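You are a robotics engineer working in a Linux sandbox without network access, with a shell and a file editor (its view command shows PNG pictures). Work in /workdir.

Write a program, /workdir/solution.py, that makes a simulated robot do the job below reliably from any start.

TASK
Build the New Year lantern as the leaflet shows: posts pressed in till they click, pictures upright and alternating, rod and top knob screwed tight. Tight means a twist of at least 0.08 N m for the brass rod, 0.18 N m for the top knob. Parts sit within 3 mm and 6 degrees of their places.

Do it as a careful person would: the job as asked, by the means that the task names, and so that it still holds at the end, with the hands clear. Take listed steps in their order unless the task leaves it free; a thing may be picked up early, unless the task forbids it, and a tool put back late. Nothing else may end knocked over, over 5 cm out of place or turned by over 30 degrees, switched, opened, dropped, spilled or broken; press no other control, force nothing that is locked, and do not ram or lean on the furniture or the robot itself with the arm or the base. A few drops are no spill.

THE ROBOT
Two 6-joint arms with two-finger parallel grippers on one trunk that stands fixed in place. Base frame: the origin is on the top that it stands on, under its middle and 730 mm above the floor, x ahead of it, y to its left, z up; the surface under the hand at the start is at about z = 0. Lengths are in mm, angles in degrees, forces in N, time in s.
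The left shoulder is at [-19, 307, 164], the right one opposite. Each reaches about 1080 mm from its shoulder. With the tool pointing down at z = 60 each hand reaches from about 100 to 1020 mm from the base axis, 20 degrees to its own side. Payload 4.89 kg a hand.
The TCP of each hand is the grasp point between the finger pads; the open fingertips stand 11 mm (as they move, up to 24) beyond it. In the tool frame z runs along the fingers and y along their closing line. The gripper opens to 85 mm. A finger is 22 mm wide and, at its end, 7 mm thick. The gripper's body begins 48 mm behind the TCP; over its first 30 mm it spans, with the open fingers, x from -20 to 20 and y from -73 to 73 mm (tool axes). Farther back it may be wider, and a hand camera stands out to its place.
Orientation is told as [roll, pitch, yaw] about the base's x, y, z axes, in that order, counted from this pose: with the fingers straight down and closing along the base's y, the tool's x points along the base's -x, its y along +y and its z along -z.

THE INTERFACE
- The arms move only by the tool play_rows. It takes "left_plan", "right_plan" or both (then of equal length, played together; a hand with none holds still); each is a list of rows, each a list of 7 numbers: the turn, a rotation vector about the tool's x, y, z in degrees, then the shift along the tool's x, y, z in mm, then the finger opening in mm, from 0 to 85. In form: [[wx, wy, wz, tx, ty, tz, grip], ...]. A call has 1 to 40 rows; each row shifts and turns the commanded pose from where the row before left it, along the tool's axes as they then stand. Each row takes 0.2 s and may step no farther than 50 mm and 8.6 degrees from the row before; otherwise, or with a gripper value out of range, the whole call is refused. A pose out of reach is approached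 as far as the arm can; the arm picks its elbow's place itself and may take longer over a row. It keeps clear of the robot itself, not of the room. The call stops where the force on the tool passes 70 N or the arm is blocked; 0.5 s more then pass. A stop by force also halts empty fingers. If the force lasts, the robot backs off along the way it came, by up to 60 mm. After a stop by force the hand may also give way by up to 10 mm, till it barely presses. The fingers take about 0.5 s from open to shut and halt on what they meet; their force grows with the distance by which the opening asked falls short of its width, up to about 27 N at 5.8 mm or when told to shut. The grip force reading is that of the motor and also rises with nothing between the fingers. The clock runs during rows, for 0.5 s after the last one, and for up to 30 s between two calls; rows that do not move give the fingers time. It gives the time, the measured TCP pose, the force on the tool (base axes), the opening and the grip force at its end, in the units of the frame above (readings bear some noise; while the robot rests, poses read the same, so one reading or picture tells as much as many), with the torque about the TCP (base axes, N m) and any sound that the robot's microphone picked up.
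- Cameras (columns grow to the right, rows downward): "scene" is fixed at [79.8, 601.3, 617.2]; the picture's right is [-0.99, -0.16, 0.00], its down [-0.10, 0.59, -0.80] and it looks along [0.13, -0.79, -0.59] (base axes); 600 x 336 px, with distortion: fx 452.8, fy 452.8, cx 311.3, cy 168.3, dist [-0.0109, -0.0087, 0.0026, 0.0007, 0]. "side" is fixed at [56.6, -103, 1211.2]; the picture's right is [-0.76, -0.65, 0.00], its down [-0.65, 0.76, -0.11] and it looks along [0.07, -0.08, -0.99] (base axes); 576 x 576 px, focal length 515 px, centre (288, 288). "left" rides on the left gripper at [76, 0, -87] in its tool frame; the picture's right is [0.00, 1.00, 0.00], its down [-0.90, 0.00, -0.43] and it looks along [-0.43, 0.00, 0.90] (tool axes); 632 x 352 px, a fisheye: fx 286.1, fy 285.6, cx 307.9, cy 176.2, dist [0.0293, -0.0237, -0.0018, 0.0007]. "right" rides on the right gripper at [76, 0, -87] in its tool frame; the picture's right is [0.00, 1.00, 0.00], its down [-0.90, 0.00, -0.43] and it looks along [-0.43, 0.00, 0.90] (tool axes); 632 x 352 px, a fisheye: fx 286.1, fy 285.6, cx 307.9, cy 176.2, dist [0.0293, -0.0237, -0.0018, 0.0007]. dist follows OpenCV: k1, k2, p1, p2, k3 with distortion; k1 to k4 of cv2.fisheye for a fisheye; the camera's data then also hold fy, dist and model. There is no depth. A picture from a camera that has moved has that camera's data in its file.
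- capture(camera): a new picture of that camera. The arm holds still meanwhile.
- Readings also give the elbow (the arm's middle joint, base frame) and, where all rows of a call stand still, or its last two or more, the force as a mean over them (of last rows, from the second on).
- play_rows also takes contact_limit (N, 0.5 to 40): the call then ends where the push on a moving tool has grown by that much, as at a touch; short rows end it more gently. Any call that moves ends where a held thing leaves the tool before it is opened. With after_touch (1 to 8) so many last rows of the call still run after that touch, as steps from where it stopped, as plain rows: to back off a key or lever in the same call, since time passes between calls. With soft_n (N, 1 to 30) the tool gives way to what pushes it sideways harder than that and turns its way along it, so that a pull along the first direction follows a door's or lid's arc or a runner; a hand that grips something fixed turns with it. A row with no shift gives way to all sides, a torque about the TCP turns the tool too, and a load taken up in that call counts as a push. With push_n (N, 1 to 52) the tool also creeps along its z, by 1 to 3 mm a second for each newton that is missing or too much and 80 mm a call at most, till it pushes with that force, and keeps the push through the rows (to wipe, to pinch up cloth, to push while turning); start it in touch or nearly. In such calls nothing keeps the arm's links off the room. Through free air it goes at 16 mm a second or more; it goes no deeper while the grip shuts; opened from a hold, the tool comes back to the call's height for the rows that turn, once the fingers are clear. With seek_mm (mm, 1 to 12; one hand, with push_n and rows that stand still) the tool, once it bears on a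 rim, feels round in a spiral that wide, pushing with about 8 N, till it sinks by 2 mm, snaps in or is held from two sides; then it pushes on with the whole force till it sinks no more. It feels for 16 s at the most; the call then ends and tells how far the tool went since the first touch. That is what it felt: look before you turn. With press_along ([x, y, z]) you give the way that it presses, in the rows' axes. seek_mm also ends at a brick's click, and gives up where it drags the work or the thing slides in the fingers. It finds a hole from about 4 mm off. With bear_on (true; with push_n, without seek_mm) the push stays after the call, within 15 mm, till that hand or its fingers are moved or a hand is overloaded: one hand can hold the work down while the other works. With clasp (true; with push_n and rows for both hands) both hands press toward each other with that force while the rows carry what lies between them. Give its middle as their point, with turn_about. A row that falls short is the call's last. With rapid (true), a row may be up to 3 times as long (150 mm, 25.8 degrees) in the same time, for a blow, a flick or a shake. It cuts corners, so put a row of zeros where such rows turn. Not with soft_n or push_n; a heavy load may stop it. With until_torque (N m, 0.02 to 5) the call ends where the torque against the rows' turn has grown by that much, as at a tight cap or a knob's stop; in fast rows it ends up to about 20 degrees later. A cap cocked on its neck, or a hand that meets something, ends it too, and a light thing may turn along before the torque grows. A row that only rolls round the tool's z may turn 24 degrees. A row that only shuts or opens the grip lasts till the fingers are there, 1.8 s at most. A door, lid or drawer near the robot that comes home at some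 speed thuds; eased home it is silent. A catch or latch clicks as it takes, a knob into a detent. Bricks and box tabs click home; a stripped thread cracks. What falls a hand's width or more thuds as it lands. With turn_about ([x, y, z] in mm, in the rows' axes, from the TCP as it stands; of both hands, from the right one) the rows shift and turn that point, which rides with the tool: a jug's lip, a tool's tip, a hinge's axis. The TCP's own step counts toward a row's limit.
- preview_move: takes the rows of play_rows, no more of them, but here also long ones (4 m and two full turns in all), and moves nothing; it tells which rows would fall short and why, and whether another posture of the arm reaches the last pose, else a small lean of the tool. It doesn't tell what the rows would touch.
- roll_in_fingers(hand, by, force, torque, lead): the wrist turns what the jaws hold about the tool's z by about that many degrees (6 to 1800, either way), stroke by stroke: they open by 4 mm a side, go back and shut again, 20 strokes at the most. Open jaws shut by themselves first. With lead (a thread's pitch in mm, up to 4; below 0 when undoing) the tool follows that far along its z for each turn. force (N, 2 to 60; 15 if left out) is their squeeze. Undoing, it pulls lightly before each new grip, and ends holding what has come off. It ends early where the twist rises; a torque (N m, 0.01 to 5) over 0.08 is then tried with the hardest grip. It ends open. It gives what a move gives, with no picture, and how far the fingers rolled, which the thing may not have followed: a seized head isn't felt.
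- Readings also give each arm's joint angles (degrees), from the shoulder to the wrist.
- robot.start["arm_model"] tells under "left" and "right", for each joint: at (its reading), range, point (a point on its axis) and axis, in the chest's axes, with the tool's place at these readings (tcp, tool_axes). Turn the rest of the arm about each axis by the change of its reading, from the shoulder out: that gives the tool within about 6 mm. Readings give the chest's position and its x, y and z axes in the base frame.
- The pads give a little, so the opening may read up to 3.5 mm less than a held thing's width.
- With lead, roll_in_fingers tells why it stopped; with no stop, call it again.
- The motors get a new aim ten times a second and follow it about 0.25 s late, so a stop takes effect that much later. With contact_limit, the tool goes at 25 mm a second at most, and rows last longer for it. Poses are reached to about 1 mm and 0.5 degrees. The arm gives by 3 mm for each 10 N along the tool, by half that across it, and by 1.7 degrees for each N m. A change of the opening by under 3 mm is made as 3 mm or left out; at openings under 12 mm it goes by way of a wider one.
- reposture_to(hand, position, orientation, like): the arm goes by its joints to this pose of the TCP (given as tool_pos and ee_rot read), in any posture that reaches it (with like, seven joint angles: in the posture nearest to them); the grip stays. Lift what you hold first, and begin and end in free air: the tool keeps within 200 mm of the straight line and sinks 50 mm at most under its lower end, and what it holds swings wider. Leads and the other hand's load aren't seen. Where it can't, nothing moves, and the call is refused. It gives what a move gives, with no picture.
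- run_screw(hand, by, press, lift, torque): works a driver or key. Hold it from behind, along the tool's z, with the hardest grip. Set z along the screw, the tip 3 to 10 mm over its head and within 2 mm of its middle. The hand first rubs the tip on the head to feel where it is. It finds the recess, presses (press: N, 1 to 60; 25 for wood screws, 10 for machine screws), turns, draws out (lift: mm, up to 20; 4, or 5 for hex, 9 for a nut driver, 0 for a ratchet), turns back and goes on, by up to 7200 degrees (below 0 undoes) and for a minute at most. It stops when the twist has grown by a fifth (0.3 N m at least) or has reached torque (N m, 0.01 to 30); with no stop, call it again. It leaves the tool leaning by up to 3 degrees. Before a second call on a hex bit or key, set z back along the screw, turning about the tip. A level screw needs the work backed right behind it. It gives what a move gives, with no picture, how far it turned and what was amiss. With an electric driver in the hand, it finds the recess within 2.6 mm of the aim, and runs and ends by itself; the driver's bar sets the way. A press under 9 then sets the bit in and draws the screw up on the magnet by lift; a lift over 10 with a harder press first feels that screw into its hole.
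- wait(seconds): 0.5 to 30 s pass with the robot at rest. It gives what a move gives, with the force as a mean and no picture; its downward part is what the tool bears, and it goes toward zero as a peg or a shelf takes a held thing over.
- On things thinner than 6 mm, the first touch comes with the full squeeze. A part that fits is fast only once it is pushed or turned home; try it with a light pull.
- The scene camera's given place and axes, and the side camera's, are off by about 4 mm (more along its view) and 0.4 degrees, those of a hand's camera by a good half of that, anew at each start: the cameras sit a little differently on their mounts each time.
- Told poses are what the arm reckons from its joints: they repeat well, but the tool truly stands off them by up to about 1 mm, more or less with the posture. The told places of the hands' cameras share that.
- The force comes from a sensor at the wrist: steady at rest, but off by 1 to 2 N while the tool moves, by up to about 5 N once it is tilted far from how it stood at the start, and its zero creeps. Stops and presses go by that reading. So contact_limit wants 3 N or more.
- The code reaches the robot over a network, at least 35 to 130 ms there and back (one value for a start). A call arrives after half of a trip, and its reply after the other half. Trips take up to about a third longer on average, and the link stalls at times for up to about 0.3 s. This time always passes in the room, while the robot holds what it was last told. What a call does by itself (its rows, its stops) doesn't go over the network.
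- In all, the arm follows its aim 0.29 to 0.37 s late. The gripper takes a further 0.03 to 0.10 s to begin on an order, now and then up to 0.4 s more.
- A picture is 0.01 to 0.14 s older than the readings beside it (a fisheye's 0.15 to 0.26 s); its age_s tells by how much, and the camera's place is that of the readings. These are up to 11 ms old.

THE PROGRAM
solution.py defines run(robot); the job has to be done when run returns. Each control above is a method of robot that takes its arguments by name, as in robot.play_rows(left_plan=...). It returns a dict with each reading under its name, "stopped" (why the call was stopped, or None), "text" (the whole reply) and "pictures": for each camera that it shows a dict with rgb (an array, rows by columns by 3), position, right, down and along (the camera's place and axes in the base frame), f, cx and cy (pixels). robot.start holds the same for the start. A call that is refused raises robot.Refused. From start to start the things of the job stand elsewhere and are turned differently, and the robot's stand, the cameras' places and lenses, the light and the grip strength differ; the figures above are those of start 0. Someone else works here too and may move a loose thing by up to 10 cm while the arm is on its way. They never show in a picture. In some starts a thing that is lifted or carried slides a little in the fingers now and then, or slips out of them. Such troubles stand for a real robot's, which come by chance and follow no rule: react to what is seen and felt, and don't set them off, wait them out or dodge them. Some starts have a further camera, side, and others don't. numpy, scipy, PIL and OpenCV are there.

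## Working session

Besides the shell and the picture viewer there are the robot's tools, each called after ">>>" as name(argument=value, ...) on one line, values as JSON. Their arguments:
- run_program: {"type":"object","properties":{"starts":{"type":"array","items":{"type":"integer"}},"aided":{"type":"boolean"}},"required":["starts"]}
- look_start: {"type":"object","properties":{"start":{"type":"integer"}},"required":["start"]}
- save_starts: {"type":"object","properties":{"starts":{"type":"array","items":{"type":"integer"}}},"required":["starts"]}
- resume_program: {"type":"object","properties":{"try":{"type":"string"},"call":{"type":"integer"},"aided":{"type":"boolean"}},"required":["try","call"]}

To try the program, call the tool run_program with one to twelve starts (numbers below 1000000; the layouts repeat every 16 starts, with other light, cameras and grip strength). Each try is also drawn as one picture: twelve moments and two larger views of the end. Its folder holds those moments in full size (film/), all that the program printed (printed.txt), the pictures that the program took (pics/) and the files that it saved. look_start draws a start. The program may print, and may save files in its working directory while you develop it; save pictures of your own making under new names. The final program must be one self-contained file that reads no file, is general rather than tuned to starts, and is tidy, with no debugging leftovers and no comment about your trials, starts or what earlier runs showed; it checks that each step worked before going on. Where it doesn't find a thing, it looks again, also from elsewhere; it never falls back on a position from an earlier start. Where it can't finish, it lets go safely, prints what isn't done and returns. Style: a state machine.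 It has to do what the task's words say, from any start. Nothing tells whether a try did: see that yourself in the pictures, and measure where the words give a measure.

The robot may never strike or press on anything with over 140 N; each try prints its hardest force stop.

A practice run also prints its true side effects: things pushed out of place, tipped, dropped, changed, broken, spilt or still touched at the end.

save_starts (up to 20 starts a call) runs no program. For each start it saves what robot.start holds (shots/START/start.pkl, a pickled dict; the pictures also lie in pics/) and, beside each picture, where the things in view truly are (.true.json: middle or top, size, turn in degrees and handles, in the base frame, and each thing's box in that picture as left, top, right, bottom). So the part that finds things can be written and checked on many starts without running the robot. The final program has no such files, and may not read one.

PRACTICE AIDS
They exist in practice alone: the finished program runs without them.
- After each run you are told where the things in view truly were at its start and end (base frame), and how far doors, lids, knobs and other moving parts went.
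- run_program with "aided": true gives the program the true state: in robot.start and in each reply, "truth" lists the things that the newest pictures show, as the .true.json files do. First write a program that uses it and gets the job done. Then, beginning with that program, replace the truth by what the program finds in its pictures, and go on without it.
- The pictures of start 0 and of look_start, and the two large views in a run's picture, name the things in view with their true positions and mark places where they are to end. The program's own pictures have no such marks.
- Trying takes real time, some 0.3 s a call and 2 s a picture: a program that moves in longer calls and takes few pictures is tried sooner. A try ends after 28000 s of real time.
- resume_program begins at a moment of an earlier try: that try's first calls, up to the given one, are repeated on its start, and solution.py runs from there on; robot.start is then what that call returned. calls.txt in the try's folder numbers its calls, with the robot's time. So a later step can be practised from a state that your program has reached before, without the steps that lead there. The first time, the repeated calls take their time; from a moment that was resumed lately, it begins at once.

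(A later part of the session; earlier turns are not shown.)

```bash
cd /workdir && cat src/k_job.py
```

```text
# ---------------------------------------------------------------- the job

class Step(collections.namedtuple("Step", "kind seats entry gates arrival short torque proud", defaults=(0, 0, 3.5))):
    """Where a part goes. Seats and heights are in the frame of what takes it.

    The part is carried to the height arrival, first meets what takes it at entry and passes tight openings at the
    gates. The fingers stop short of the seat by so much, and a screwed part is then tightened to the torque.
    It counts as seated where it seems to stand less than proud above its seat.
    """

    def above(self, height):
        """A height, counted from where the fingers stop."""
        return np.subtract(height, self.seats[0].p[2] + self.short)

    @property
    def column(self):
        """How far the hand comes straight down, and whether it must stand upright."""
        return self.above(self.arrival), self.torque > 0


def on_axis(z):
    return [flat((0, 0), 0, z)]


def pane_step(kind, sides):
    return Step(kind, [side_place(k, BASE_TOP - 12) for k in sides], ROOF_SEAT, (ROOF_SEAT, BASE_TOP), 170, 8.7, 0, 7)


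ROD_TOP, ROOF_SEAT = BASE_TOP + 175, CROWN_SEAT + 10
OVER_ROD = ROD_TOP + 30
POST_SEATS = [flat(POST_CIRCLE * heading(60 * k), 0, BASE_TOP - 10) for k in range(6)]
STEPS = [Step(ROD, on_axis(BASE_TOP), 37, (), 70, 8.3, 0.11),
         Step(RING, on_axis(BASE_TOP), ROD_TOP, (ROD_TOP, ROD_TOP - 20), OVER_ROD, proud=4),
         Step(TUBE, on_axis(BASE_TOP + 10), ROD_TOP, (BASE_TOP + 20,), OVER_ROD, proud=7),
         *6 * [Step(POST, POST_SEATS, BASE_TOP, (BASE_TOP,), 160, 2, proud=6)],
         Step(CROWN, on_axis(CROWN_SEAT), 132, (132, 128), OVER_ROD),
         *3 * [pane_step(BLOSSOM, (0, 2, 4))],
         *3 * [pane_step(BAMBOO, (1, 3, 5))],
         Step(ROOF, on_axis(ROOF_SEAT), ROD_TOP, (ROD_TOP - 35, ROD_TOP - 55, 140), OVER_ROD),
         Step(JADE, on_axis(ROOF_SEAT + 56), ROD_TOP, (ROD_TOP,), OVER_ROD),
         Step(KNOB, on_axis(ROOF_SEAT + 66), ROD_TOP, (), OVER_ROD, 7.4, 0.23)]
SHELVINGS = [*[Step(kind, [slot], 30, (30,), 150, proud=25) for kind in PANES for slot in RACK_SLOTS],
             *[Step(POST, [hole], 20, (20,), 150, proud=25) for hole in POST_HOLES],
             Step(ROD, [ROD_HOLE], 20, (20,), 60, proud=25)]
LEAST_SCORE = {ROOF: 0.42, CROWN: 0.5, BASE: 0.45, RACK: 0.24, STAND: 0.25, TUBE: 0.35, RING: 0.3, JADE: 0.2,
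               KNOB: 0.38}
PATIENCE = 12
AT_HOME = vec(40, 23)

# A part's trip by a move to a place, and the state that follows it.
Errand = collections.namedtuple("Errand", "part step move place then")


def on_table(kind, poses):
    level = poses[0].p[2]
    return Step(kind, poses, level + 20, (level + 12,), level + 35)


class Job:
    """The state machine: each state does one piece of work and gives the next state.

    After a trouble the work goes on from the stage that it was in.
    """

    def __init__(self, robot):
        self.world = World()
        self.arm = Arm(robot, self.world)
        self.eye = Eye(self.arm, self.world)
        self.planner = Planner(self.arm, self.world)
        self.hand = Hand(self.arm, self.eye, self.planner)
        self.loose = {kind: Thing(kind) for kind in LEAST_SCORE}
        self.base, self.rack, self.stand = (self.loose[kind] for kind in (BASE, RACK, STAND))
        self.world.things = [*self.loose.values(), Thing(ROD, self.stand, ROD_HOLE),
                             *[Thing(POST, self.stand, hole) for hole in POST_HOLES],
                             *[Thing(PANES[k // 3], self.rack, slot) for k, slot in enumerate(RACK_SLOTS)]]
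        self.views, self.surveyed, self.table_edge = [], NO_SOLIDS, TABLE_LOW[1]
        self.homes, self.tracks = {}, NO_SOLIDS
        self.stage, self.troubles, self.missing = self.wake, 0, None
        self.errand = self.origin = self.unpressed = None

    def work(self):
        state = self.stage
        while state:
            note("state", self, state)
            self.world.haunts.clear()
            try:
                state = state()
            except Exception as trouble:
                print(f"Trouble: {trouble}.")
                note("trouble", trouble)
                self.troubles, self.missing = self.troubles + 1, getattr(trouble, "thing", None)
                state = self.recover
        self.report()

    def report(self):
        undone = [f"the {step.kind.name} is not in place" for step in STEPS[self.built:]]
        undone += ["a post has not clicked"] * bool(self.unpressed)
        undone += [f"the {holder.kind.name} is not back in its place" for holder in self.astray()]
        print(f"Not done: {'; '.join(dict.fromkeys(undone))}." if undone else "The lantern is built.")

    # ---- finding the things

    def wake(self):
        """Raises both arms without swinging them, the left one looking about on its way out of the work."""
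        arm = self.arm
        swing, roll = arm.joints[[0, 6]]
        if arm.joints[1] < -60:
            for lift, bend in ((-55, 25), (-30, 15), (0, 20)):
                arm.reposture("right", vec(swing, lift, 0, bend, lift + bend, 90, roll))
            arm.reposture("right", vec(40, 0, 0, 20, 20, 90, 40))
        else:
            arm.shift(max(0, 400 - arm.tool.p[2]) * UP)
        swing, roll = vec(arm.reply["left_joint angles"])[[0, 6]]
        for posture in ((0, 0, 70, 70, 90, roll), (0, 0, 70, 60, 100, 10), (-10, 0, 50, 15, 95, 10)):
            arm.reposture("left", vec(swing, posture))
            self.views.append(self.eye.snap("left"))
        arm.reposture("left", vec(swing, -20, 0, 40, 20, 90, 10))
        self.world.fixed = np.vstack([MAST, left_arm_balls(vec(arm.reply["left_joint angles"]))])
        return self.survey

    def survey(self):
        """Looks over the table; the shoulder only swings once the tall things near it are known."""
        self.stage = self.survey
        seen, near = np.zeros(len(TABLE_SPOTS)), 1 + 2 * (np.linalg.norm(TABLE_SPOTS - ARM_BASE, axis=1) < 380)
        for _ in range(3):
            self.views += self.eye.look_round(4, seen, self.arm.joints[:1], near)
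            self.take_stock()
            if self.rack.pose and self.stand.pose:
                self.views += self.eye.look_round(5, seen, None, near)
                self.take_stock()
                break
        if not (self.rack.pose and self.stand.pose):
            raise Trouble("the rack and the stand were not both found")
        return self.clear_rack

    def take_stock(self):
        """Finds every loose thing in the views, and what else stands on the table."""
        evidence, taken = Evidence(self.views), NO_SOLIDS
        for thing in self.loose.values():
            thing.put(None)
        for kind, thing in self.loose.items():
            riders = [(rider.kind, rider.seat) for rider in self.world.group(thing)[1:]]
            yaws = range(0, 360, 12) if riders else range(0, 60, 10) if kind.fold else (0,)
            pose, score = evidence.best(riders or [(kind, Pose())], yaws, taken)
            note("stock", thing, pose, score)
            if score > LEAST_SCORE[kind]:
                thing.put(pose)
                taken = np.vstack([taken, thing.solids()])
        for thing in self.loose.values():
            if thing.pose and thing.kind.fold:
                self.eye.settle_on(self.views, thing)
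        self.find_clutter(self.world.known())

    def find_clutter(self, surveyed):
        """Takes all that the first views show on the table, besides these solids, as being in the way."""
        self.surveyed = surveyed
        self.world.clutter, self.table_edge = clutter_seen(self.views, surveyed)

    # ---- choosing errands

    def goals(self, part, step, holder):
        """The poses at which the fingers may leave the part: those of the step's seats that no like part takes."""
        seats = [holder.pose @ seat if holder else seat for seat in step.seats]
        taken = [thing.pose(part.kind.middle) for thing in self.world.things
                 if thing.pose and thing is not part and thing.kind.blocks is part.kind.blocks]
        return [seat @ turned + step.short * UP for seat in seats for turned in symmetries(part.kind)
                if all(norm(seat(part.kind.middle) - middle) > 20 for middle in taken)]

    def moves(self, part, step, holder):
        return self.planner.moves(part, self.goals(part, step, holder), *step.column)

    def plan(self, part, step, holder, moves=None):
        """The errand that does the step with this part, or None."""
        move = self.planner.passable(part, moves or self.moves(part, step, holder), step.column[0])
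        if move is None:
            return None
        place = Thing(part.kind)
        place.put(move.goal, holder)
        return Errand(part, step, move, place, self.stage)

    def free_spots(self, thing, radius, keep_out=NO_SOLIDS):
        """The thing's own place and others, as far as they are clear out to the radius, and the room beyond that."""
        spots = np.array([(x, y, 0) for x in range(0, 720, 12) for y in range(-1140, 400, 12)], float)
        spots = np.vstack([thing.pose.p * (1, 1, 0), spots])
        others = np.vstack([self.world.solids(self.world.group(thing)), solid((0, 0), 0, 70), solid(ARM_BASE, 0, 100),
                            self.tracks, keep_out])
        gaps = np.minimum(footprint_gaps(spots, others), spots[:, 1] - self.table_edge - 30) - radius
        return spots[gaps > 0], gaps[gaps > 0]

    def shelvings(self, kind):
        return [(step, self.rack if kind in PANES else self.stand) for step in SHELVINGS if step.kind is kind]

    def resting_steps(self, thing, keep_out):
        """Steps that put a thing aside, each with what then holds it: its holder, upright on the table, or lying."""
        kind, pose = thing.kind, thing.pose
        yield from ((step, shelf) for step, shelf in self.shelvings(kind) if thing.holder is not shelf)
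        rests = [(Pose(), kind.radius, (pose.yaw,))] * (kind not in PANES)
        rests += [(kind.lying, kind.height / 2, range(0, 360, 30))] * bool(kind.lying and pose.tilt > 15)
        for rest, radius, yaws in rests:
            spots, gaps = self.free_spots(thing, radius + 14, keep_out)
            away, out = np.linalg.norm(spots - pose.p, axis=1), np.linalg.norm((spots - ARM_BASE)[:, :2], axis=1)
            cost = 0.2 * away + 1000 * (away < 30) + 2 * np.maximum(0, 350 - out) + np.maximum(0, out - 620)
            cost -= np.minimum(gaps, 56)
            for _ in range(min(8, len(cost))):
                spot = spots[cost.argmin()]
                cost[np.linalg.norm(spots - spot, axis=1) < 60] += 1000
                yield on_table(kind, [flat(spot, yaw) @ rest for yaw in yaws]), None

    def parking(self, thing, keep_out=NO_SOLIDS, suits=lambda: True):
        """An errand that puts a thing aside where it suits, or lays it where it can be stood up from; or None."""
        start, held = (thing.holder, thing.seat), self.arm.held
        if thing is not held and not self.planner.takings(thing):
            return None
        options = list(self.resting_steps(thing, keep_out))
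        standing = [(step, holder) for step, holder in options if step.seats[0].tilt < 15]
        for step, holder in options:
            goals, self.arm.held = self.goals(thing, step, holder), None
            thing.put(goals[0] if goals else thing.pose, holder)
            suited = goals and (suits() or thing.pose.tilt > 15 and any(self.moves(thing, *way) for way in standing[:6]))
            (thing.holder, thing.seat), self.arm.held = start, held
            errand = suited and self.plan(thing, step, holder)
            if errand:
                return errand
        return None

    def detour(self, errand):
        """Sets out on an errand that only prepares the work; those count against the patience."""
        self.troubles, self.errand = self.troubles + 1, errand
        return self.fetch if self.troubles <= PATIENCE else self.recover

    # ---- making room

    def shoulder_gap(self, holder, pose):
        """The room between the swinging shoulder and what the holder holds, were it at this pose."""
        edges = [rider.seat((x * rider.kind.radius, 0, 0)) for rider in self.world.group(holder)[1:] for x in (-1, 0, 1)]
        away = np.linalg.norm((pose(np.reshape(edges, (-1, 3))) - ARM_BASE)[:, :2], axis=1)
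        return away.min(initial=1e3) - SHOULDER_SWEEP

    def plan_tow(self, holder, lack, ignore=()):
        panes = self.world.group(holder)[1:] if holder is self.rack else []
        return self.planner.tow(holder, panes or [holder], lack, self.table_edge, ignore)

    def make_room(self, holder, suits=lambda pose: True):
        """Slides a holder out of the shoulder's sweep to a pose that suits, or sets out to move a part that hinders
        that. Gives the next state, or None where neither can be done."""
        riders = self.world.group(holder)[1:]

        def lack(pose):
            off_mast = min(norm((pose @ rider.seat).p[:2]) for rider in riders)
            return max(0, 150 - off_mast, 12 - self.shoulder_gap(holder, pose)) or float(not suits(pose))

        tow = self.plan_tow(holder, lack)
        if tow:
            self.troubles += 1
            self.homes.setdefault(holder, holder.pose)
            self.tracks = np.vstack([self.tracks, *map(holder.solids, [holder.pose] + tow.path)])
            self.hand.tow(holder, tow)
            return self.stage if self.troubles <= PATIENCE else self.recover
        near = [thing for thing in self.loose.values() if thing.pose and not thing.holder and
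                thing not in (self.rack, self.stand) and len(self.world.group(thing)) == 1]
        for thing in sorted(near, key=lambda thing: norm(thing.pose.p - holder.pose.p))[:4]:
            tow = self.plan_tow(holder, lack, [thing])
            errand = tow and self.parking(thing, np.vstack([holder.solids(pose) for pose in tow.path]))
            if errand:
                return self.detour(errand)
        return None

    def clear_rack(self):
        self.stage = self.clear_rack
        return self.shoulder_gap(self.rack, self.rack.pose) < 5 and self.make_room(self.rack) or self.place_base

    def rehearse(self):
        """The least merit among the best moves of all the steps, were the lantern built where the base now stands."""
        kept, least = [(thing, thing.holder, thing.seat) for thing in self.world.things], 2.0
        for step in STEPS:
            parts = self.parts_for(step)
            part, moves = self.choose(step, [part for part in parts if part.pose] or parts)
            if not (moves and moves[0].merit > 0.75) and part.pose:
                goals = self.goals(part, step, self.base)
                moves = self.planner.placings(part, goals, *step.column, upright_grips(step.kind))
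                beside, alone = (self.planner.access(part, self.base, pose) for pose in (self.base.pose, None))
                least = min(least, 0.05 if beside < 0 <= alone else 2.0) if moves else -1.0
            if least < 0:
                break
            least = min([least] + [move.merit for move in moves[:1]])
            part.put(moves[0].goal - step.short * UP if moves else self.base.pose @ step.seats[0], self.base)
        for thing, holder, seat in kept:
            thing.holder, thing.seat = holder, seat
        return least

    def place_base(self):
        """Chooses a pose for the base at which every step can be done, and sets out to take it there."""
        self.stage, base, start = self.place_base, self.base, self.base.pose
        if not start:
            raise Missing(base, "has not been seen")
        spots, gaps = self.free_spots(base, BASE.radius + 4)
        away, out = np.linalg.norm(spots - start.p, axis=1), np.linalg.norm((spots - ARM_BASE)[:, :2], axis=1)
        cost = (0.1 * away - 45 * (away < 1) + 1.2 * np.maximum(0, 365 - out) + 0.15 * np.maximum(0, out - 520) -
                0.8 * np.minimum(gaps, 26) + np.maximum(0, 290 - np.linalg.norm(spots, axis=1)))
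        cost[(out < SHOULDER_SWEEP + ROOF.radius + 8) | (out > 800)] = math.inf
        best = (0.0, None)
        for _ in range(6 + 3 * self.troubles):
            if cost.min(initial=math.inf) == math.inf or best[0] > 0.7:
                break
            spot = spots[cost.argmin()]
            cost[np.linalg.norm(spots - spot, axis=1) < 40] = math.inf
            stays = norm(spot - start.p) < 1
            errand = None if stays else self.plan(base, on_table(BASE, [flat(spot, start.yaw)]), None)
            if stays or errand:
                base.put(start if stays else errand.place.pose)
                best = max(best, (self.rehearse(), errand), key=lambda option: option[0])
                note("site", spot, best[0])
                base.put(start)
        if best[0] <= 0:
            raise Trouble("there is no place to build the lantern")
        self.errand = best[1] and best[1]._replace(then=self.calibrate)
        return self.fetch if self.errand else self.calibrate

    def calibrate(self):
        self.stage, self.arm.opening = self.calibrate, 85.0
        self.eye.calibrate(self.base)
        self.troubles = 0
        return self.next_step

    # ---- building

    @property
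    def built(self):
        """How many steps are done."""
        return len(self.world.group(self.base)) - 1

    def parts_for(self, step):
        return [thing for thing in self.world.things if thing.kind is step.kind and thing.holder is not self.base]

    def choose(self, step, parts):
        """The one of the parts that is best taken next for the step, and its moves."""
        best = (parts[0], [])
        for part in sorted((part for part in parts if part.pose), key=lambda part: -norm(part.pose.p - ARM_BASE)):
            moves = self.moves(part, step, self.base)
            if moves and (not best[1] or moves[0].merit > best[1][0].merit):
                best = (part, moves)
            if moves and moves[0].merit > 0.7:
                break
        return best

    def next_step(self):
        """Chooses how to do the next step: straight away, or by standing its part where it is better taken."""
        self.stage = self.next_step
        if self.unpressed:
            return self.press
        if self.built == len(STEPS):
            return self.tidy
        step = STEPS[self.built]
        parts = [part for part in self.parts_for(step) if part.pose]
        if not parts:
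            raise Missing(self.parts_for(step)[0], "has not been seen")
        shelved = [part for part in parts if part.holder in (self.rack, self.stand)]
        strays = sorted((part for part in parts if part not in shelved), key=lambda part: part is not self.arm.held)
        for group in [[part] for part in strays] + [shelved] * bool(shelved):
            part, moves = self.choose(step, group)
            self.errand = moves and self.plan(part, step, self.base, moves)
            if not self.errand or self.errand.move.merit < 0.45:
                least = 0.3 + (self.errand.move.merit if self.errand else 0)
                aside = self.parking(part, suits=lambda: any(m.merit > least for m in self.moves(part, step, self.base)))
                if aside:
                    return self.detour(aside)
            if self.errand:
                return self.fetch
            if part is self.arm.held:
                raise Trouble(f"there is nowhere to put the {step.kind.name}")
        return self.unblock

    def unblock(self):
        """Slides a holder that keeps the hand from the next part, or pushes that part to a better place."""
        step = STEPS[self.built]
        for holder in (self.stand, self.rack):
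            parts = [part for part in self.parts_for(step) if part.holder is holder]
            if parts or self.shoulder_gap(holder, holder.pose) < 5:
                state = self.make_room(holder, lambda at: not parts or self.planner.access(parts[0], holder, at) > 0.5)
                if state:
                    return state
        part = next((part for part in self.parts_for(step) if part.holder is None), None)
        if part is None:
            raise Trouble(f"there is no way to take the {step.kind.name}")
        sure, part.just_found = part.just_found, False
        beside_lantern = norm((part.pose(part.kind.middle) - self.base.pose.p)[:2]) < 180
        for thing in ([part] + [self.base] * beside_lantern) * sure:
            shove = self.planner.shove(thing, part)
            if shove:
                self.hand.shove(thing, shove)
                raise Missing(thing, "had to be pushed aside")
        raise Missing(part, "cannot be taken as it seems to lie")

    def fetch(self):
        """Takes the errand's part; one that is already in its thread is only gripped."""
        part, step, move, place, _ = self.errand
        note("move", part, move)
        if part is self.arm.held:
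            return self.bring
        self.origin, off = part.pose, part.pose.p - place.pose.p
        if step.torque and norm(off[:2]) < 4 and off[2] < -2:
            self.hand.approach(part, move.grip, move.way_in)
            self.hand.close_on(part, move.grip, move.way_in)
            return self.tighten
        self.hand.take(part, move.grip, move.way_in)
        return self.bring

    def bring(self):
        """Carries the part to just over its place and measures both from there."""
        arm, hand, eye, (part, step, _, place, _) = self.arm, self.hand, self.eye, self.errand
        over = lambda height: hand.tool_for(place.pose) + step.above(height) * UP
        if place.holder is self.base and part.kind.radius > 27 and self.troubles:
            for past_part in eye.look_about(place.pose.p, 300, [(0, 1, 0)]):
                eye.confirm(past_part, self.base, disc(12), range(-6, 7, 2))
        hand.go(over(step.arrival))
        if step.arrival > step.entry + HOVER + 12 and not arm.line(over(step.entry + HOVER), 5, contact_limit=5):
            raise Missing(place.holder)
        if part.kind is not BASE:
            view = eye.snap()
            hand.measure_held(view)
            if place.holder and part.kind is not ROOF:
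                before = place.holder.pose
                eye.confirm(view, place.holder, disc(8), (-3, -1.5, 0, 1.5, 3))
                if part.kind in (RING, TUBE):  # they hide so much of the base that the view only shows it is there
                    self.base.put(before)
        if step.torque:
            level, aside = (BASE_TOP, 22) if part.kind is ROD else (ROD_TOP, 8.5)
            hand.gauge(place.pose + step.above(level) * UP + aside * arm.tool.R[:, 1])
            hand.measure_held(eye.snap(), gauged=True)
        arm.settle(over(step.entry + 5), 0.4 if place.holder else 2)
        return self.fit

    def fit(self):
        """Lowers the part into its place and lets go of it, unless it is to be screwed."""
        arm, hand, (part, step, move, place, _) = self.arm, self.hand, self.errand
        gates, arm.snapped = step.above(step.gates), False
        if place.holder is None:
            hand.lower(hand.tool_for(place.pose), gates, limit=5 if part.kind is BASE else 3.5, beyond=4)
        else:
            beyond = 0 if part.kind in PANES and step.short else 2.5
            tool = hand.feel_in(place.pose, gates, beyond, step.above(step.entry) / 2 if step.torque else 2.5)
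            if step.torque:
                return self.tighten
            if part.kind is POST and place.holder is self.base:
                if not arm.snapped:
                    hand.lower(tool, (), limit=13, beyond=8)
                self.unpressed = None if arm.snapped else part
        hand.let_go(place.pose - step.short * UP if place.holder else part.kind.resting(place.pose), place.holder)
        arm.shift(BACK_OFF * move.way_out, 12)
        return self.press if self.unpressed else self.check

    def press(self):
        post = self.unpressed
        if not self.hand.press(post.pose((0, 0, POST.height + 2)), 48):
            raise Missing(post, "did not click")
        self.unpressed = None
        return self.check

    def tighten(self):
        part, step, move, place, _ = self.errand
        self.arm.held = None
        part.put(place.pose - step.short * UP)
        tight = self.hand.screw(step.torque)
        self.arm.set_fingers(move.grip.opening)
        self.arm.shift(BACK_OFF * move.way_out, 12)
        if not tight:
            raise Missing(part, "does not come tight")
        part.put(part.pose, self.base)
        return self.check

    def check(self):
        """Looks whether the part is where it was left, and sits as deep as it should."""
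        part, step, _, place, then = self.errand
        view, seat = self.eye.snap(), part.seat
        self.eye.confirm(view, place.holder or part, disc(8, 1.2), range(-30, 30, 2) if step.torque else range(-8, 9, 2))
        if place.holder is self.base:
            heights, slack = np.linspace(-3 * UP, 16 * UP, 20), vec(0.5, 0.5, 3, 0.5, 0.5, 0)
            found = self.eye.measure([view], part, heights, slack=slack)
            note("check", part, found, part.seat.p[2] - seat.p[2])
            if part.kind is not POST and not (found and part.seat.p[2] - seat.p[2] < step.proud):
                raise Missing(part, "does not seem to sit in its place")
            part.seat, self.troubles, self.planner.failed = seat, 0, []
        return then

    # ---- after a trouble

    def recover(self):
        """Draws back; where the troubles do not end, gives up the stage for the tidying or the finish."""
        if self.troubles > PATIENCE:
            self.troubles, self.missing = 0, None
            self.stage = {self.tidy: self.finish, self.finish: None}.get(self.stage, self.tidy)
        if self.stage is None:
            return None
        self.hand.draw_back()
        return self.search if self.missing else self.resume

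    def search(self):
        """Finds the missing thing anew; a part that turns out to sit in a seat counts as put there."""
        thing, errand, self.missing = self.missing, self.errand, None
        last, seatings, guesses = thing.pose, self.shelvings(thing.kind), [thing.pose]
        if errand and errand.part is thing:
            guesses += [self.origin, errand.place.pose - errand.step.short * UP]
            if errand.place.holder and (thing.holder is self.base or not errand.step.torque):
                seatings.append((errand.step, errand.place.holder))
        thing.put(last)
        self.unpressed = None if thing is self.unpressed else self.unpressed
        if self.eye.search(thing, [pose for pose in guesses if last and pose and norm((pose.p - last.p)[:2]) < 40]):
            self.lodge(thing, seatings)
            if not last:
                self.find_clutter(np.vstack([self.surveyed, thing.solids()]))
        else:
            print(f"The {thing.kind.name} was not found.")
            thing.put(last if thing in (self.base, self.rack, self.stand) else None)
        return self.resume

    def lodge(self, part, seatings):
        for step, holder in seatings:
            for seat in (goal - step.short * UP for goal in self.goals(part, step, holder)):
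                x, y, z = seat.inverse()(part.pose.p)
                twisted = seat.gap_to(part.pose)[1] if part.kind.fold else part.pose.tilt
                if abs(x) < (15 if holder is self.rack else 3) and abs(y) < 3 and -25 < z < step.proud and twisted < 5:
                    part.put(seat if holder is self.base else part.pose - z * UP, holder)
                    part.just_found = holder is not self.base
                    self.unpressed = part if part.kind is POST and holder is self.base else self.unpressed
                    return

    def resume(self):
        """Goes on with the stage; first puts down what is held, unless the stage is to try again with it."""
        held = self.arm.held
        again = self.stage == self.next_step and self.errand and self.errand.place.holder is self.base
        if held is None or self.stage == self.finish or again and self.troubles % 3:
            return self.stage
        self.errand = self.parking(held)
        if not self.errand:
            raise Trouble(f"there is nowhere to put the {held.kind.name}")
        return self.fetch

    # ---- ending

    def homesick(self, holder, share, pose):
        """By how much a holder at this pose would be farther from its home than this share of what will do."""
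        return np.maximum(0, pose.gap_to(self.homes[holder]) - share * AT_HOME) @ (1, 1.6)

    def astray(self):
        return [holder for holder in self.homes if self.homesick(holder, 1, holder.pose)]

    def tidy(self):
        """Slides the rack and the stand back to where they stood."""
        self.stage = self.tidy
        for holder, share in itertools.product(reversed(self.homes), (0.5, 0.85)):
            lack = functools.partial(self.homesick, holder, share)
            tow = lack(holder.pose) > 6 and self.plan_tow(holder, lack)
            if tow:
                self.troubles += 1
                self.hand.tow(holder, tow)
                return self.tidy if self.troubles <= PATIENCE else self.finish
        return self.finish

    def finish(self):
        """Sets down what may still be held, and takes the hand well away from the lantern."""
        self.stage, arm = self.finish, self.arm
        if arm.held:
            self.hand.lower(arm.aim - arm.held.points[:, 2].min() * UP, limit=4)
            self.hand.let_go(arm.held.pose)
            arm.shift(BACK_OFF * UP, 12)
        if self.base.pose:
            self.eye.look_at(self.base.pose((0, 0, 100)), 400)
        return None


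def run(robot):
    Job(robot).work()
```

```bash
cd /workdir && cat src/h_hand.py src/f_eye.py
```

```text
# ---------------------------------------------------------------- handling the parts

NUDGES = [reach * heading(40 * reach + 360 * k / count)
          for reach, count in ((0.7, 6), (1.4, 6), (2.2, 9), (3.1, 12)) for k in range(count)]
SLIDES = np.linspace(0 * UP, -20 * UP, 21)
HOVER = 24.0


class Hand:
    """Takes, fits, presses and screws the parts."""

    def __init__(self, arm, eye, planner):
        self.arm, self.eye, self.planner, self.world = arm, eye, planner, arm.world
        self.doubt = 1.0

    def go(self, tool):
        try:
            self.arm.travel(tool)
        except Trouble as trouble:
            self.planner.failed += [] if isinstance(trouble, Missing) else [tool]
            raise

    def approach(self, thing, grip, way_in):
        """Brings the open fingers near the thing and measures it from there; a pane is not looked at edge-on."""
        arm, eye, near = self.arm, self.eye, thing.pose @ grip.tool + BACK_OFF * way_in
        arm.opening = grip.opening
        if thing.kind in PANES and grip.width < 10:
            room, asides = arm.room(), [near + side * near.R[:, 1] + 10 * UP for side in (-62, 62, -40, 40, -25, 25)]
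            near = next((tool for tool in asides if np.all(room(joints_for(tool)) > (10, 6, 4))), near)
        self.go(near)
        view = eye.snap()
        if thing.holder is None:
            turns = range(-6, 7, 2) if (thing.kind.fold or thing.pose.tilt > 15) and not thing.just_found else (0,)
            eye.confirm(view, thing, disc(3 if thing.just_found else 16, 1.25), turns)
            return
        eye.confirm(view, thing.holder, disc(12, 1.5), (-4, -2, 0, 2, 4))
        play = thing.kind in PANES
        along_slot = np.outer(np.linspace(-12, 12, 25) * play, thing.pose.R[:, 0])
        eye.confirm(view, thing, along_slot, slack=vec(3, 0.4, 0, 0.5, 0.1, 0.3) * play)

    def close_on(self, thing, grip, way_in):
        """Closes the fingers on a thing that has just been measured."""
        arm, tool = self.arm, thing.pose @ grip.tool
        arm.ease(tool + (BACK_OFF - 8) * way_in)
        if not arm.line(tool, 5, contact_limit=5) and norm(arm.tool.p - tool.p) > 1.5:
            arm.shift(BACK_OFF / 2 * way_in, 10)
            self.planner.failed.append(tool + 5 * UP)
            raise Missing(thing, "cannot be reached as it seemed")
        arm.set_fingers(grip.width - 3.5 if thing.kind is TUBE else 0)
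        note("grasp", thing, grip, arm)
        if not max(arm.opening + 0.6, 0.85 * grip.width - 2) < arm.gap < grip.width + 3:
            arm.set_fingers(grip.opening)
            arm.shift(BACK_OFF * way_in, 15)
            raise Missing(thing, "is not between the fingers")

    def take(self, thing, grip, way_in):
        """Measures a thing, grips it and lifts it free."""
        arm = self.arm
        self.approach(thing, grip, way_in)
        lift, self.doubt = self.planner.lift(thing), 1.0 if thing.pose.tilt < 4 else 2.5
        self.close_on(thing, grip, way_in)
        meant, found = grip.tool.inverse(), arm.tool.inverse() @ thing.pose
        swivel = turn(rotvec_of(found.R @ meant.R.T) * (0, 1, 0))
        thing.put(arm.tool @ Pose((found.p[0], meant.p[1], found.p[2]), swivel @ meant.R), arm)
        arm.held, arm.grip = thing, grip
        arm.least_gap = max(arm.opening + 0.25 * (arm.gap - arm.opening), arm.gap - 3)
        lifted = arm.aim + lift * UP
        if not arm.line(lifted, 10):
            arm.line(lifted + 20 * UP, 10)

    def let_go(self, pose, holder=None):
        thing, self.arm.held = self.arm.held, None
        thing.put(pose, holder)
        self.arm.set_fingers(self.arm.grip.opening)

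    def draw_back(self):
        """Lifts the hand, with what it holds, out of whatever it may be in, but no farther than to a touch."""
        arm = self.arm
        arm.aim = arm.tool
        if not arm.held and arm.gap > arm.opening + 1:
            arm.set_fingers(arm.gap + 10)
        if arm.room()(arm.joints)[0] < 15:
            arm.shift((self.planner.lift(arm.held) if arm.held else 40) * UP, 5, contact_limit=8)

    def tow(self, holder, tow):
        """Slides a holder over the table."""
        arm = self.arm
        self.approach(tow.handle, tow.grip, tow.way_in)
        self.close_on(tow.handle, tow.grip, tow.way_in)
        hold = holder.pose.inverse() @ arm.tool
        tools = [holder.pose @ tow.path[0].inverse() @ pose @ hold for pose in tow.path]
        arm.play([a.towards(b, k / 4) for a, b in zip(tools, tools[1:]) for k in (1, 2, 3, 4)], contact_limit=10)
        pose = arm.tool @ hold.inverse()
        holder.put(flat(pose.p, pose.yaw))
        arm.set_fingers(tow.grip.opening)
        arm.shift(BACK_OFF * UP, 12)
        self.eye.confirm(self.eye.snap(), holder, disc(14, 1.5), range(-6, 7, 2))

    def shove(self, thing, shove):
        """Pushes a thing over the table with the shut fingertips."""
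        arm = self.arm
        arm.opening = 0.0
        self.go(shove.tool + BACK_OFF * shove.way_in)
        arm.ease(shove.tool)
        arm.line(shove.tool + shove.stroke, 5, contact_limit=6)
        thing.put(thing.pose + (arm.tool.p - shove.tool.p) * (1, 1, 0))
        arm.shift(BACK_OFF * shove.way_out, 12)

    def measure_held(self, view, gauged=False):
        """Finds how the held thing sits in the fingers; where the view doesn't tell, it sits as it was taken."""
        thing, doubt = self.arm.held, self.doubt
        taken, height = thing.seat, thing.pose.p[2]
        turns, twist = (np.arange(-15, 16, 1.5), 2) if thing.kind is ROOF else ((0,), 0.5 * bool(thing.kind.fold))
        slides = SLIDES if doubt == 1 else disc(20, 1.5)[:, :2] @ self.arm.tool.R[:, ::2].T
        slid = not gauged and self.eye.measure([view], thing, slides, turns, doubt * vec(0.3, 0.3, 3, 0.2, 0.2, twist))
        if not slid or thing.pose.p[2] > height - 2.5 and doubt == 1:
            thing.seat = taken
            self.eye.measure([view], thing, disc(0), turns, doubt * vec(0.8, 0.8, 0.2, 0.3, 0.3, twist))

    def gauge(self, pose):
        """Touches the held thing down at a pose that lies on a known surface, which tells how far it hangs down."""
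        arm, tool = self.arm, self.tool_for(pose)
        arm.ease(tool + (arm.aim.p[2] - tool.p[2]) * UP)
        above = arm.aim
        self.lower(tool, limit=4, beyond=6)
        arm.held.put(arm.held.pose + (pose.p[2] - arm.held.pose.p[2]) * UP, arm)
        arm.line(above, 10)

    def tool_for(self, pose):
        """The tool pose that holds the held thing at this pose."""
        return pose @ self.arm.held.seat.inverse()

    def lower(self, tool, gates=(), limit=5.0, beyond=1.5):
        """Goes straight down to the tool pose, slowly past the gates; gives the height at which a touch stopped it."""
        heights, z = [], self.arm.aim.p[2] - tool.p[2]
        while z > -beyond:
            z = max(-beyond, z - np.clip(np.abs(z - vec(gates, 0)).min() - 4, 1.2, 4.8))
            heights.append(z)
        self.arm.play([tool + z * UP for z in heights], contact_limit=limit)
        note("lower", self.arm, tool)
        return self.arm.tool.p[2] - tool.p[2]

    def feel_in(self, goal, gates, beyond, within):
        """Lowers the held thing to its goal, and feels round where it catches on a rim. Gives the tool pose there."""
        arm, caught = self.arm, math.inf
        tool = centre = self.tool_for(goal)
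        stretch = vec(2, 0.8, 0) if arm.held.kind in PANES else 1.0
        while True:
            left = self.lower(tool, vec(gates, caught), beyond=beyond)
            if left < max(within, min(gates, default=0) - 3.5):
                return tool
            if left < caught - 3:
                caught, centre, nudges = left, tool, list(NUDGES)
            if not nudges:
                raise Trouble(f"the {arm.held.kind.name} does not go in")
            tool = centre + goal.R @ (nudges.pop(0) * stretch)
            arm.play([arm.aim + 3 * UP] + 2 * [tool + (caught + 3) * UP])

    def press(self, top, force):
        """Presses straight down on a point with the shut fingertips; tells whether it snapped."""
        arm = self.arm
        merit = self.planner.judge(0, ())
        tools = [Pose(top + fingertip(0) * UP, tool_axes(yaw)) for yaw in range(0, 360, 15)]
        tool = max(tools, key=lambda at: merit([at + z * UP for z in (12, 30, 50)]) - at.gap_to(arm.tool)[1] / 400)
        arm.opening, arm.snapped = 0.0, False
        self.go(tool + 30 * UP)
        arm.ease(tool + 8 * UP)
        self.lower(tool, limit=6, beyond=12)
        for push in (force * 0.5, force * 0.75, force):
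            if not arm.snapped:
                arm.play([arm.aim] * 8, push_n=push)
        arm.line(tool + 45 * UP, 15)
        return arm.snapped

    def screw(self, torque):
        """Turns what is between the fingers, and leaves them open; tells whether it came this tight."""
        arm = self.arm
        for _ in range(5):
            arm.reply = arm.robot.roll_in_fingers(hand="right", by=1080, force=15, torque=torque, lead=1.25)
            arm.aim, arm.opening = arm.tool, min(arm.gap, 85.0)
            note("screw", arm)
            why = arm.reply["stopped"] or ""
            if "torque asked for" in why or "nothing" in why:
                return "torque asked for" in why
        return False


# ---------------------------------------------------------------- looking

TABLE_SPOTS = np.array([(x, y, 20) for x in range(-60, 700, 40) for y in range(-1100, 320, 40)], float)
HULL_STEP, HULL_LEVELS = 20.0, vec(12, 35, 65, 100, 140, 185, 235, 290)
GOOD_FIT = 0.45

# A fitted pose, the share of the outline that lies on edges there, the share of the body that has the right colour,
# and whether that is enough to believe it.
Sighting = collections.namedtuple("Sighting", "pose on_edges tone good")


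def convincing(kind, on_edges, tone):
    if kind in (RACK, STAND):
        return on_edges > 0.34
    if tone is None:
        return on_edges > GOOD_FIT
    return tone > 0.1 and on_edges > max(0.15 if kind is POST else 0.3, 0.62 - 0.55 * tone)


def likeness(views, points, colour, blockers):
    """The share of the points that have this colour in the views, or None where they are out of sight."""
    shares = vec([], *[sample(view.colours, view.pixels(points))[in_sight(view, points, blockers)] @ colour
                       for view in views])
    return float(np.minimum(shares, 1).mean()) if len(shares) > 3 else None


def upright_lead(views, thing, blockers):
    """How much more a pane or a post looks right way round at its pose than the other way, from -1 to 1."""
    if thing.kind is POST:
        tip, past = (likeness(views, thing.pose(points), POST.colour, blockers) for points in (PIN_TIP, PAST_FOOT))
        return (0.5 if tip is None else tip) - (0.5 if past is None else past)
    leads, weights = [0.0], [0.03]
    for view in views if thing.kind in PANES else ():
        side = thing.pose.R[:, 1] @ unit(view.camera.p - thing.pose(thing.kind.middle))
        points = thing.pose(PANE_FACE + (0, math.copysign(2, side), 0))
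        seen, heights = in_sight(view, points, blockers), PANE_FACE[:, 2]
        if abs(side) > 0.15 and seen.mean() > 0.4:
            red, green, _ = sample(view.tones, view.pixels(points)).T + 0.05
            paint_on = np.maximum(green / red - np.median((green / red)[seen]), 0)
            paint_on /= paint_on[seen].mean() + 1e-4
            top, bottom = (np.mean(vec(paint_on[seen & end], [0.4] * 20)) for end in (heights > 92, heights < 34))
            leads.append(np.clip(1.5 * (top - bottom), -1, 1))
            weights.append(abs(side) * seen.mean() ** 2)
    return float(np.average(leads, weights=weights))


def sight(view, camera, spots, blockers):
    """How well a hand camera at this pose would see each spot, from 0 to 1."""
    rays, centres = spots - camera.p, blockers[:, :3] - camera.p
    away = np.linalg.norm(rays, axis=1)
    along = unit(rays) @ centres.T
    passing = np.sum(centres ** 2, 1) - along ** 2
    covered = np.any((passing < blockers[:, 3] ** 2) & (along > 0) & (along < away[:, None]), 1)
    return view.shows(view.pixels(spots, camera)) * ~covered * np.minimum(1, -rays[:, 2] / away * (520 / away) ** 2)


def vantages(swings, count=900):
    """Joint angles that hold the hand high over the table."""
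    draw = np.random.default_rng(0).uniform
    for _ in range(count):
        lift, bend = draw(-25, 40), draw(25, 115)
        q = vec(swings[int(draw(0, len(swings)))], lift, 0, bend, lift + bend + draw(-55, 45), draw(45, 135),
                draw(-160, 160))
        points, tool = chain(q)
        if 380 < tool.p[2] < 680 and (points[5] - ARM_BASE) @ heading(q[0]) > 130:
            yield q


def arm_bulk(q):
    return np.vstack([PEDESTAL, arm_balls(chain(q)[0])[:-5]])


def clutter_seen(views, known):
    """Solids for what stands on the table besides the known things: all that no view looks past to bare wood."""
    cells = np.dstack(np.meshgrid(*[np.arange(a, b, HULL_STEP) for a, b in zip(TABLE_LOW + 20, TABLE_HIGH + (0, 300))],
                                  indexing="ij"))
    points = np.concatenate([np.broadcast_to(cells, (len(HULL_LEVELS), *cells.shape)),
                             np.broadcast_to(HULL_LEVELS[:, None, None, None], (len(HULL_LEVELS), *cells.shape[:2], 1))], 3)
    free = np.zeros(points.shape[:3], bool)
    for view in views:
        wood = cv2.erode(((view.colours[..., 0] > 0.4) * view.open).astype(np.uint8), np.ones((5, 5), np.uint8))
        free |= sample(wood, view.pixels(points), cv2.INTER_NEAREST) > 0
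    height = vec(0, HULL_LEVELS + 15)[np.cumprod(~free, 0).sum(0)]
    ground = points[0].reshape(-1, 3)
    footprints = np.vstack([known, solid(ARM_BASE, 0, SHOULDER_SWEEP), solid((0, 0), 0, 70)])
    height[footprint_gaps(ground, footprints).reshape(height.shape) < 38] = 0
    table = np.flatnonzero(free[0][(cells[:, 0, 0] > 100) & (cells[:, 0, 0] < 520)].mean(0) > 0.4)
    edge = cells[0, table.min(), 1] - HULL_STEP
    height[:, :table.min() + 3] = 0
    labels, _ = ndimage.label(height)
    height[np.bincount(labels.ravel())[labels] < 4] = 0
    height = ndimage.maximum_filter(height, 2)[1::2, 1::2]
    centres = cells[1::2, 1::2] - HULL_STEP / 2
    solids = [solid(centres[at], height[at], 0, (HULL_STEP, HULL_STEP)) for at in zip(*np.nonzero(height))]
    return np.vstack(solids + [solid((300, edge - 500), 12, 0, (600, 500))]), edge


class Eye:
    """Takes pictures with the hand cameras, and finds and measures things in them."""

    def __init__(self, arm, world):
        self.arm, self.world = arm, world
        self.mount = CAMERA_MOUNT
        self.lens = View(arm.robot.start["pictures"]["right"], arm.tool)

    def snap(self, hand="right"):
        picture = self.arm.robot.capture(camera=hand)["pictures"][hand]
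        reply = self.arm.reply
        view = View(picture, read_tool(reply, hand), reply[hand + "_finger_gap"],
                    self.mount if hand == "right" else CAMERA_MOUNT)
        view.hide(np.vstack([MAST, arm_bulk(self.arm.joints), arm_bulk(vec(reply["left_joint angles"])) * (1, -1, 1, 1)]))
        return view

    def look_round(self, count, seen, swings=None, interest=1.0):
        """Views from the high places that add most to what has been seen of the table's spots."""
        room = self.arm.room()
        least = vec(22, -math.inf if swings is not None else 10, 8)
        swings = np.arange(-120.0, 70, 10) if swings is None else swings
        places = np.array([q for q in vantages(swings) if np.all(room(q) > least)]).reshape(-1, 7)
        sights = np.array([sight(self.lens, tool_at(q) @ CAMERA_MOUNT, TABLE_SPOTS,
                                 np.vstack([self.world.fixed, arm_bulk(q)])) for q in places])
        untried, views = np.ones(len(places), bool), []
        while len(views) < count and untried.any():
            gain = (interest * np.exp(-seen) * (1 - np.exp(-sights))).sum(1)
            best = np.argmax(untried * (gain + 1e-6) / (900 + np.abs(places - self.arm.joints).max(1)))
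            way = find_route(self.arm.joints, places[best], room, tries=0)
            if way is None and abs(places[best, 0] - self.arm.joints[0]) > 5:
                untried &= places[:, 0] != places[best, 0]
            untried[best] = False
            if way is not None and self.arm.follow(way):
                views.append(self.snap())
                seen += sights[best]
        return views

    def look_at(self, point, distance, yaw=None, lean=0.0):
        """A view of the point from about this far, yaw and lean, or from as near to that as there is room."""
        room, now = self.arm.room(), self.arm.joints
        sides = (-0.9, 0.9) if self.arm.held and self.arm.held.kind.radius > 27 else (0,)
        options = []
        for turned, leant, away, aside in itertools.product(range(-180, 180, 20), (0, -20, -40, 20, 40), (1, 1.3, 1.7), sides):
            axes = tool_axes(turned + (yaw or 0), lean + leant)
            camera = Pose(R=axes) @ CAMERA_MOUNT
            q = joints_for(Pose(point - camera.p - away * distance * camera.R @ unit(vec(aside, 0, 1)), axes))
            if q is not None:
                change = np.abs(q - now).max() / 4 if yaw is None else abs(turned)
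                options.append((change + 1.5 * abs(leant) + 100 * away, q))
        fitting = (q for _, q in sorted(options, key=lambda option: option[0]) if np.all(room(q) > (18, 6, 5))
                   and sight(self.lens, tool_at(q) @ CAMERA_MOUNT, point[None], arm_bulk(q))[0] > 0)
        for q in itertools.islice(fitting, 12):
            way = find_route(self.arm.joints, q, room, tries=0)
            if way is not None and self.arm.follow(way):
                return self.snap()
        return None

    def look_about(self, point, distance, stances):
        """Views of the point, each from a stance: a turn from where the hand is, a share of the distance, a lean."""
        yaw, way = bearing(-self.arm.tool.R[:, 0]), 1 if self.arm.joints[6] > 0 else -1
        views = [self.look_at(point, share * distance, yaw + way * turned, lean) for turned, share, lean in stances]
        return [view for view in views if view]

    def shape_of(self, members):
        """The outline function of some things together, in the frame of the first."""
        if len(members) == 1:
            return members[0].kind.outline
        seats = [members[0].pose.inverse() @ thing.pose for thing in members]
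        solids = np.vstack([thing.solids(seat) for thing, seat in zip(members, seats)])

        def shape(eye):
            outline = np.vstack([moved(seat, thing.kind.outline(seat.inverse()(eye)))
                                 for thing, seat in zip(members, seats)])
            return outline[~hidden(outline[:, :3], eye, solids)]

        return shape

    def blockers(self, members, views):
        """The solids of the other things that may hide these."""
        solids, middle = self.world.known(members), members[0].pose.p
        reach = max(norm((view.camera.p - middle)[:2]) for view in views) + 110
        return solids[footprint_gaps(middle[None], solids, nearest=False)[0] < reach]

    def sighting(self, views, members, shifts, turns, slack):
        """Fits the pose of the first of some things, near where it is thought to be, to the views."""
        thing, shape, blockers = members[0], self.shape_of(members), self.blockers(members, views)
        pose = search_outline(views, shape, thing.pose, shifts, turns, blockers)
        pose, on_edges, _ = fit_outline(views, shape, pose, slack, blockers)
        tone = likeness(views, pose(thing.kind.core), thing.kind.colour, blockers) if len(members) == 1 else None
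        return Sighting(pose, on_edges, tone, convincing(thing.kind, on_edges, tone))

    def measure(self, views, thing, shifts=disc(0), turns=(0,), slack=None):
        """Looks for a thing, with all that it holds, near where it should be; notes where it is if it is found."""
        seen = self.sighting(views, self.world.group(thing), shifts, turns, thing.slack if slack is None else slack)
        note("measure", thing, seen.pose, seen.on_edges, seen.tone, views, None, seen.good)
        if seen.good:
            thing.put(seen.pose, thing.holder)
        return seen.good

    def confirm(self, view, thing, *search, **options):
        """Measures a thing that has to be there; one that has just been searched for is believed without that."""
        believed, thing.just_found = thing.just_found, False
        if not self.measure([view], thing, *search, **options) and not believed:
            raise Missing(thing)

    def fits(self, views, members, start):
        """Sightings of some things near a rough pose: resting on the table, if that is close, and as they seem."""
        thing, kind = members[0], members[0].kind
        thing.put(kind.flipped(start) if kind is TUBE and start.tilt > 90 else start)
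        turns = range(-30, 30, 3) if kind.fold == 6 else range(-6, 7, 2)
        shifts = disc(0.45 * kind.radius, 2.5) if kind.radius > 60 else disc(8, 1.3)
        free = self.sighting(views, members, shifts, turns, vec(6, 6, 6, 6, 6, 6 * bool(kind.fold))).pose
        rest = kind.resting(free, 10)
        for variant in [rest] * bool(rest) + [free] * (not kind.resting(free)):
            thing.put(variant)
            yield self.sighting(views, members, disc(4 * (variant is rest)), (0,), thing.slack), variant is rest

    def candidates(self, views, thing, centre, reach, guesses):
        """Sightings of a thing, however it lies, within reach of the centre, with their merits; the best first."""
        kind, members, last = thing.kind, self.world.group(thing), thing.pose
        others = [other for other in self.world.things if other.pose and other not in members]
        thing.put(Pose())
        coloured = [member for member in members if member.kind not in (RACK, STAND)] or members
        colour = np.max([member.kind.colour for member in coloured], 0)
        clutter = [skin_of(vec(block[:7], 0, block[8])) for block in self.world.clutter[:-1] if last]
        backdrops = [Backdrop(view, others, clutter, colour) for view in views]
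        body = np.vstack([member.pose(member.kind.core) for member in coloured])
        if kind in (RACK, STAND) or len(members) > 1:
            drawn = [Pose()], last.yaw + vec(-28, 28) * (kind is not BASE), 0
        else:
            drawn = [Pose(), kind.lying or Pose()] + [ON_EDGE] * (kind in PANES), (0, 360), 90 if kind.lying else 15
        poses = likely_poses(backdrops, np.vstack([member.solids() for member in coloured]), *drawn, centre, reach)
        around = self.world.known(members)

        def rated(start):
            for seen, rests in self.fits(views, members, start):
                thing.put(seen.pose)
                verdict, shown = sum(backdrop.verdicts(seen.pose(body)) for backdrop in backdrops).mean(1)
                gap = point_gaps(thing.points, around).min()
                sunk = max(0, -gap - 3) * (rests or start not in guesses)
                unseen = seen.tone is None and len(members) == 1
                doubt = 0.03 * sunk + 0.2 * (gap > 10 and not rests) + 0.5 * (seen.pose.tilt > 135 or unseen)
                lead = upright_lead(views, thing, self.blockers(members, views))
                yield seen.on_edges + 0.8 * verdict / (shown + 0.3) + 0.3 * lead - doubt, seen

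        found = sorted((pair for start in poses + guesses for pair in rated(start)), key=lambda pair: -pair[0])
        if kind.lying and kind is not TUBE:
            found += [pair for _, seen in found[:4] for pair in rated(kind.flipped(seen.pose))]
        found.sort(key=lambda pair: -pair[0])
        thing.put(last)
        note("candidates", thing, centre, reach, guesses, views, found)
        return found

    def finds(self, thing, guesses):
        """Poses of a thing that hold up from close by, with their merits: near where it was last, then anywhere."""
        kind, last, covered = thing.kind, thing.pose, np.zeros(len(TABLE_SPOTS))
        centre = (last(kind.middle) if last else ARM_BASE) * (1, 1, 0)
        sides, views = ((0, 1, 0), (110, 1, -15), (220, 1, 0)), []
        self.world.haunt(thing, guesses)
        for reach in (230, 450, FAR) if last else (FAR, FAR):
            thing.put(last)
            near = 0.02 + (np.linalg.norm(TABLE_SPOTS - centre, axis=1) < reach)
            views += self.look_about(centre, 380, sides) if reach < 300 else self.look_round(5, covered, None, near)
            leads = []
            for merit, far in self.candidates(views, thing, centre, reach, guesses) if views else ():
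                if all(norm(far.pose(kind.middle) - other.pose(kind.middle)) > 40 for _, other in leads):
                    leads += [(merit, far)] * (far.tone is None or far.tone > 0.2)
            self.world.haunt(thing, [far.pose for _, far in leads[:3]])
            for merit, seen in leads[:2]:
                middle = seen.pose(kind.middle)
                thing.put(seen.pose)
                close = self.look_about(middle, 200 + kind.radius, sides)
                if len(close) > 1:
                    near_by = [seen.pose] + [guess for guess in guesses if norm(guess(kind.middle) - middle) < 60]
                    merit, seen = self.candidates(close, thing, middle, 40, near_by)[0]
                if seen.good and seen.on_edges > 0.4:
                    yield merit, seen.pose

    def search(self, thing, guesses):
        """Finds a thing anew, and looks on while the best find leaves a doubt; tells whether it found it."""
        best = (0.7, None)
        for find in self.finds(thing, guesses):
            best = max(best, find, key=lambda pair: pair[0])
            if best[0] > 0.95:
                break
        thing.put(best[1])
        thing.just_found = best[1] is not None
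        return thing.just_found

    def settle_on(self, views, thing):
        """Lays a roughly placed thing on its edges in several far views."""
        members = self.world.group(thing)
        shape, blockers = self.shape_of(members), self.world.known(members)
        views = sorted((view for view in views if view.shows(view.pixels(thing.pose(thing.kind.skin))).mean() > 0.6),
                       key=lambda view: norm(view.camera.p - thing.pose.p))[:4]
        if views:
            pose = search_outline(views, shape, thing.pose, disc(18, 2), range(-10, 11, 2), blockers)
            thing.put(fit_outline(views, shape, pose, thing.slack, blockers, (3, 2))[0])

    def calibrate(self, base):
        """Fits the camera's place on the hand to views of the base from several sides."""
        views = self.look_about(base.pose((0, 0, BASE_TOP)), 190, (
            (0, 1, 0), (80, 1.6, 0), (160, 1, -20), (240, 1, 0), (240, 1.2, -55), (300, 1.05, 25), (40, 1.2, -50)))
        if len(views) < 5:
            raise Trouble("there is no room to look at the base")
        self.confirm(views[0], base, disc(12), range(-8, 9, 2))
        pose, on_edges, mount = fit_outline(views, BASE.outline, base.pose, base.slack, self.blockers([base], views),
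                                            (9, 6, 4, 3, 2, 2), vec(3, 3, 3, 0.5, 0.5, 0.5))
        note("calibrate", base, pose, on_edges, CAMERA_MOUNT.inverse() @ mount)
        if on_edges < GOOD_FIT:
            raise Trouble("the views of the base do not agree")
        base.put(pose)
        self.mount = mount
```

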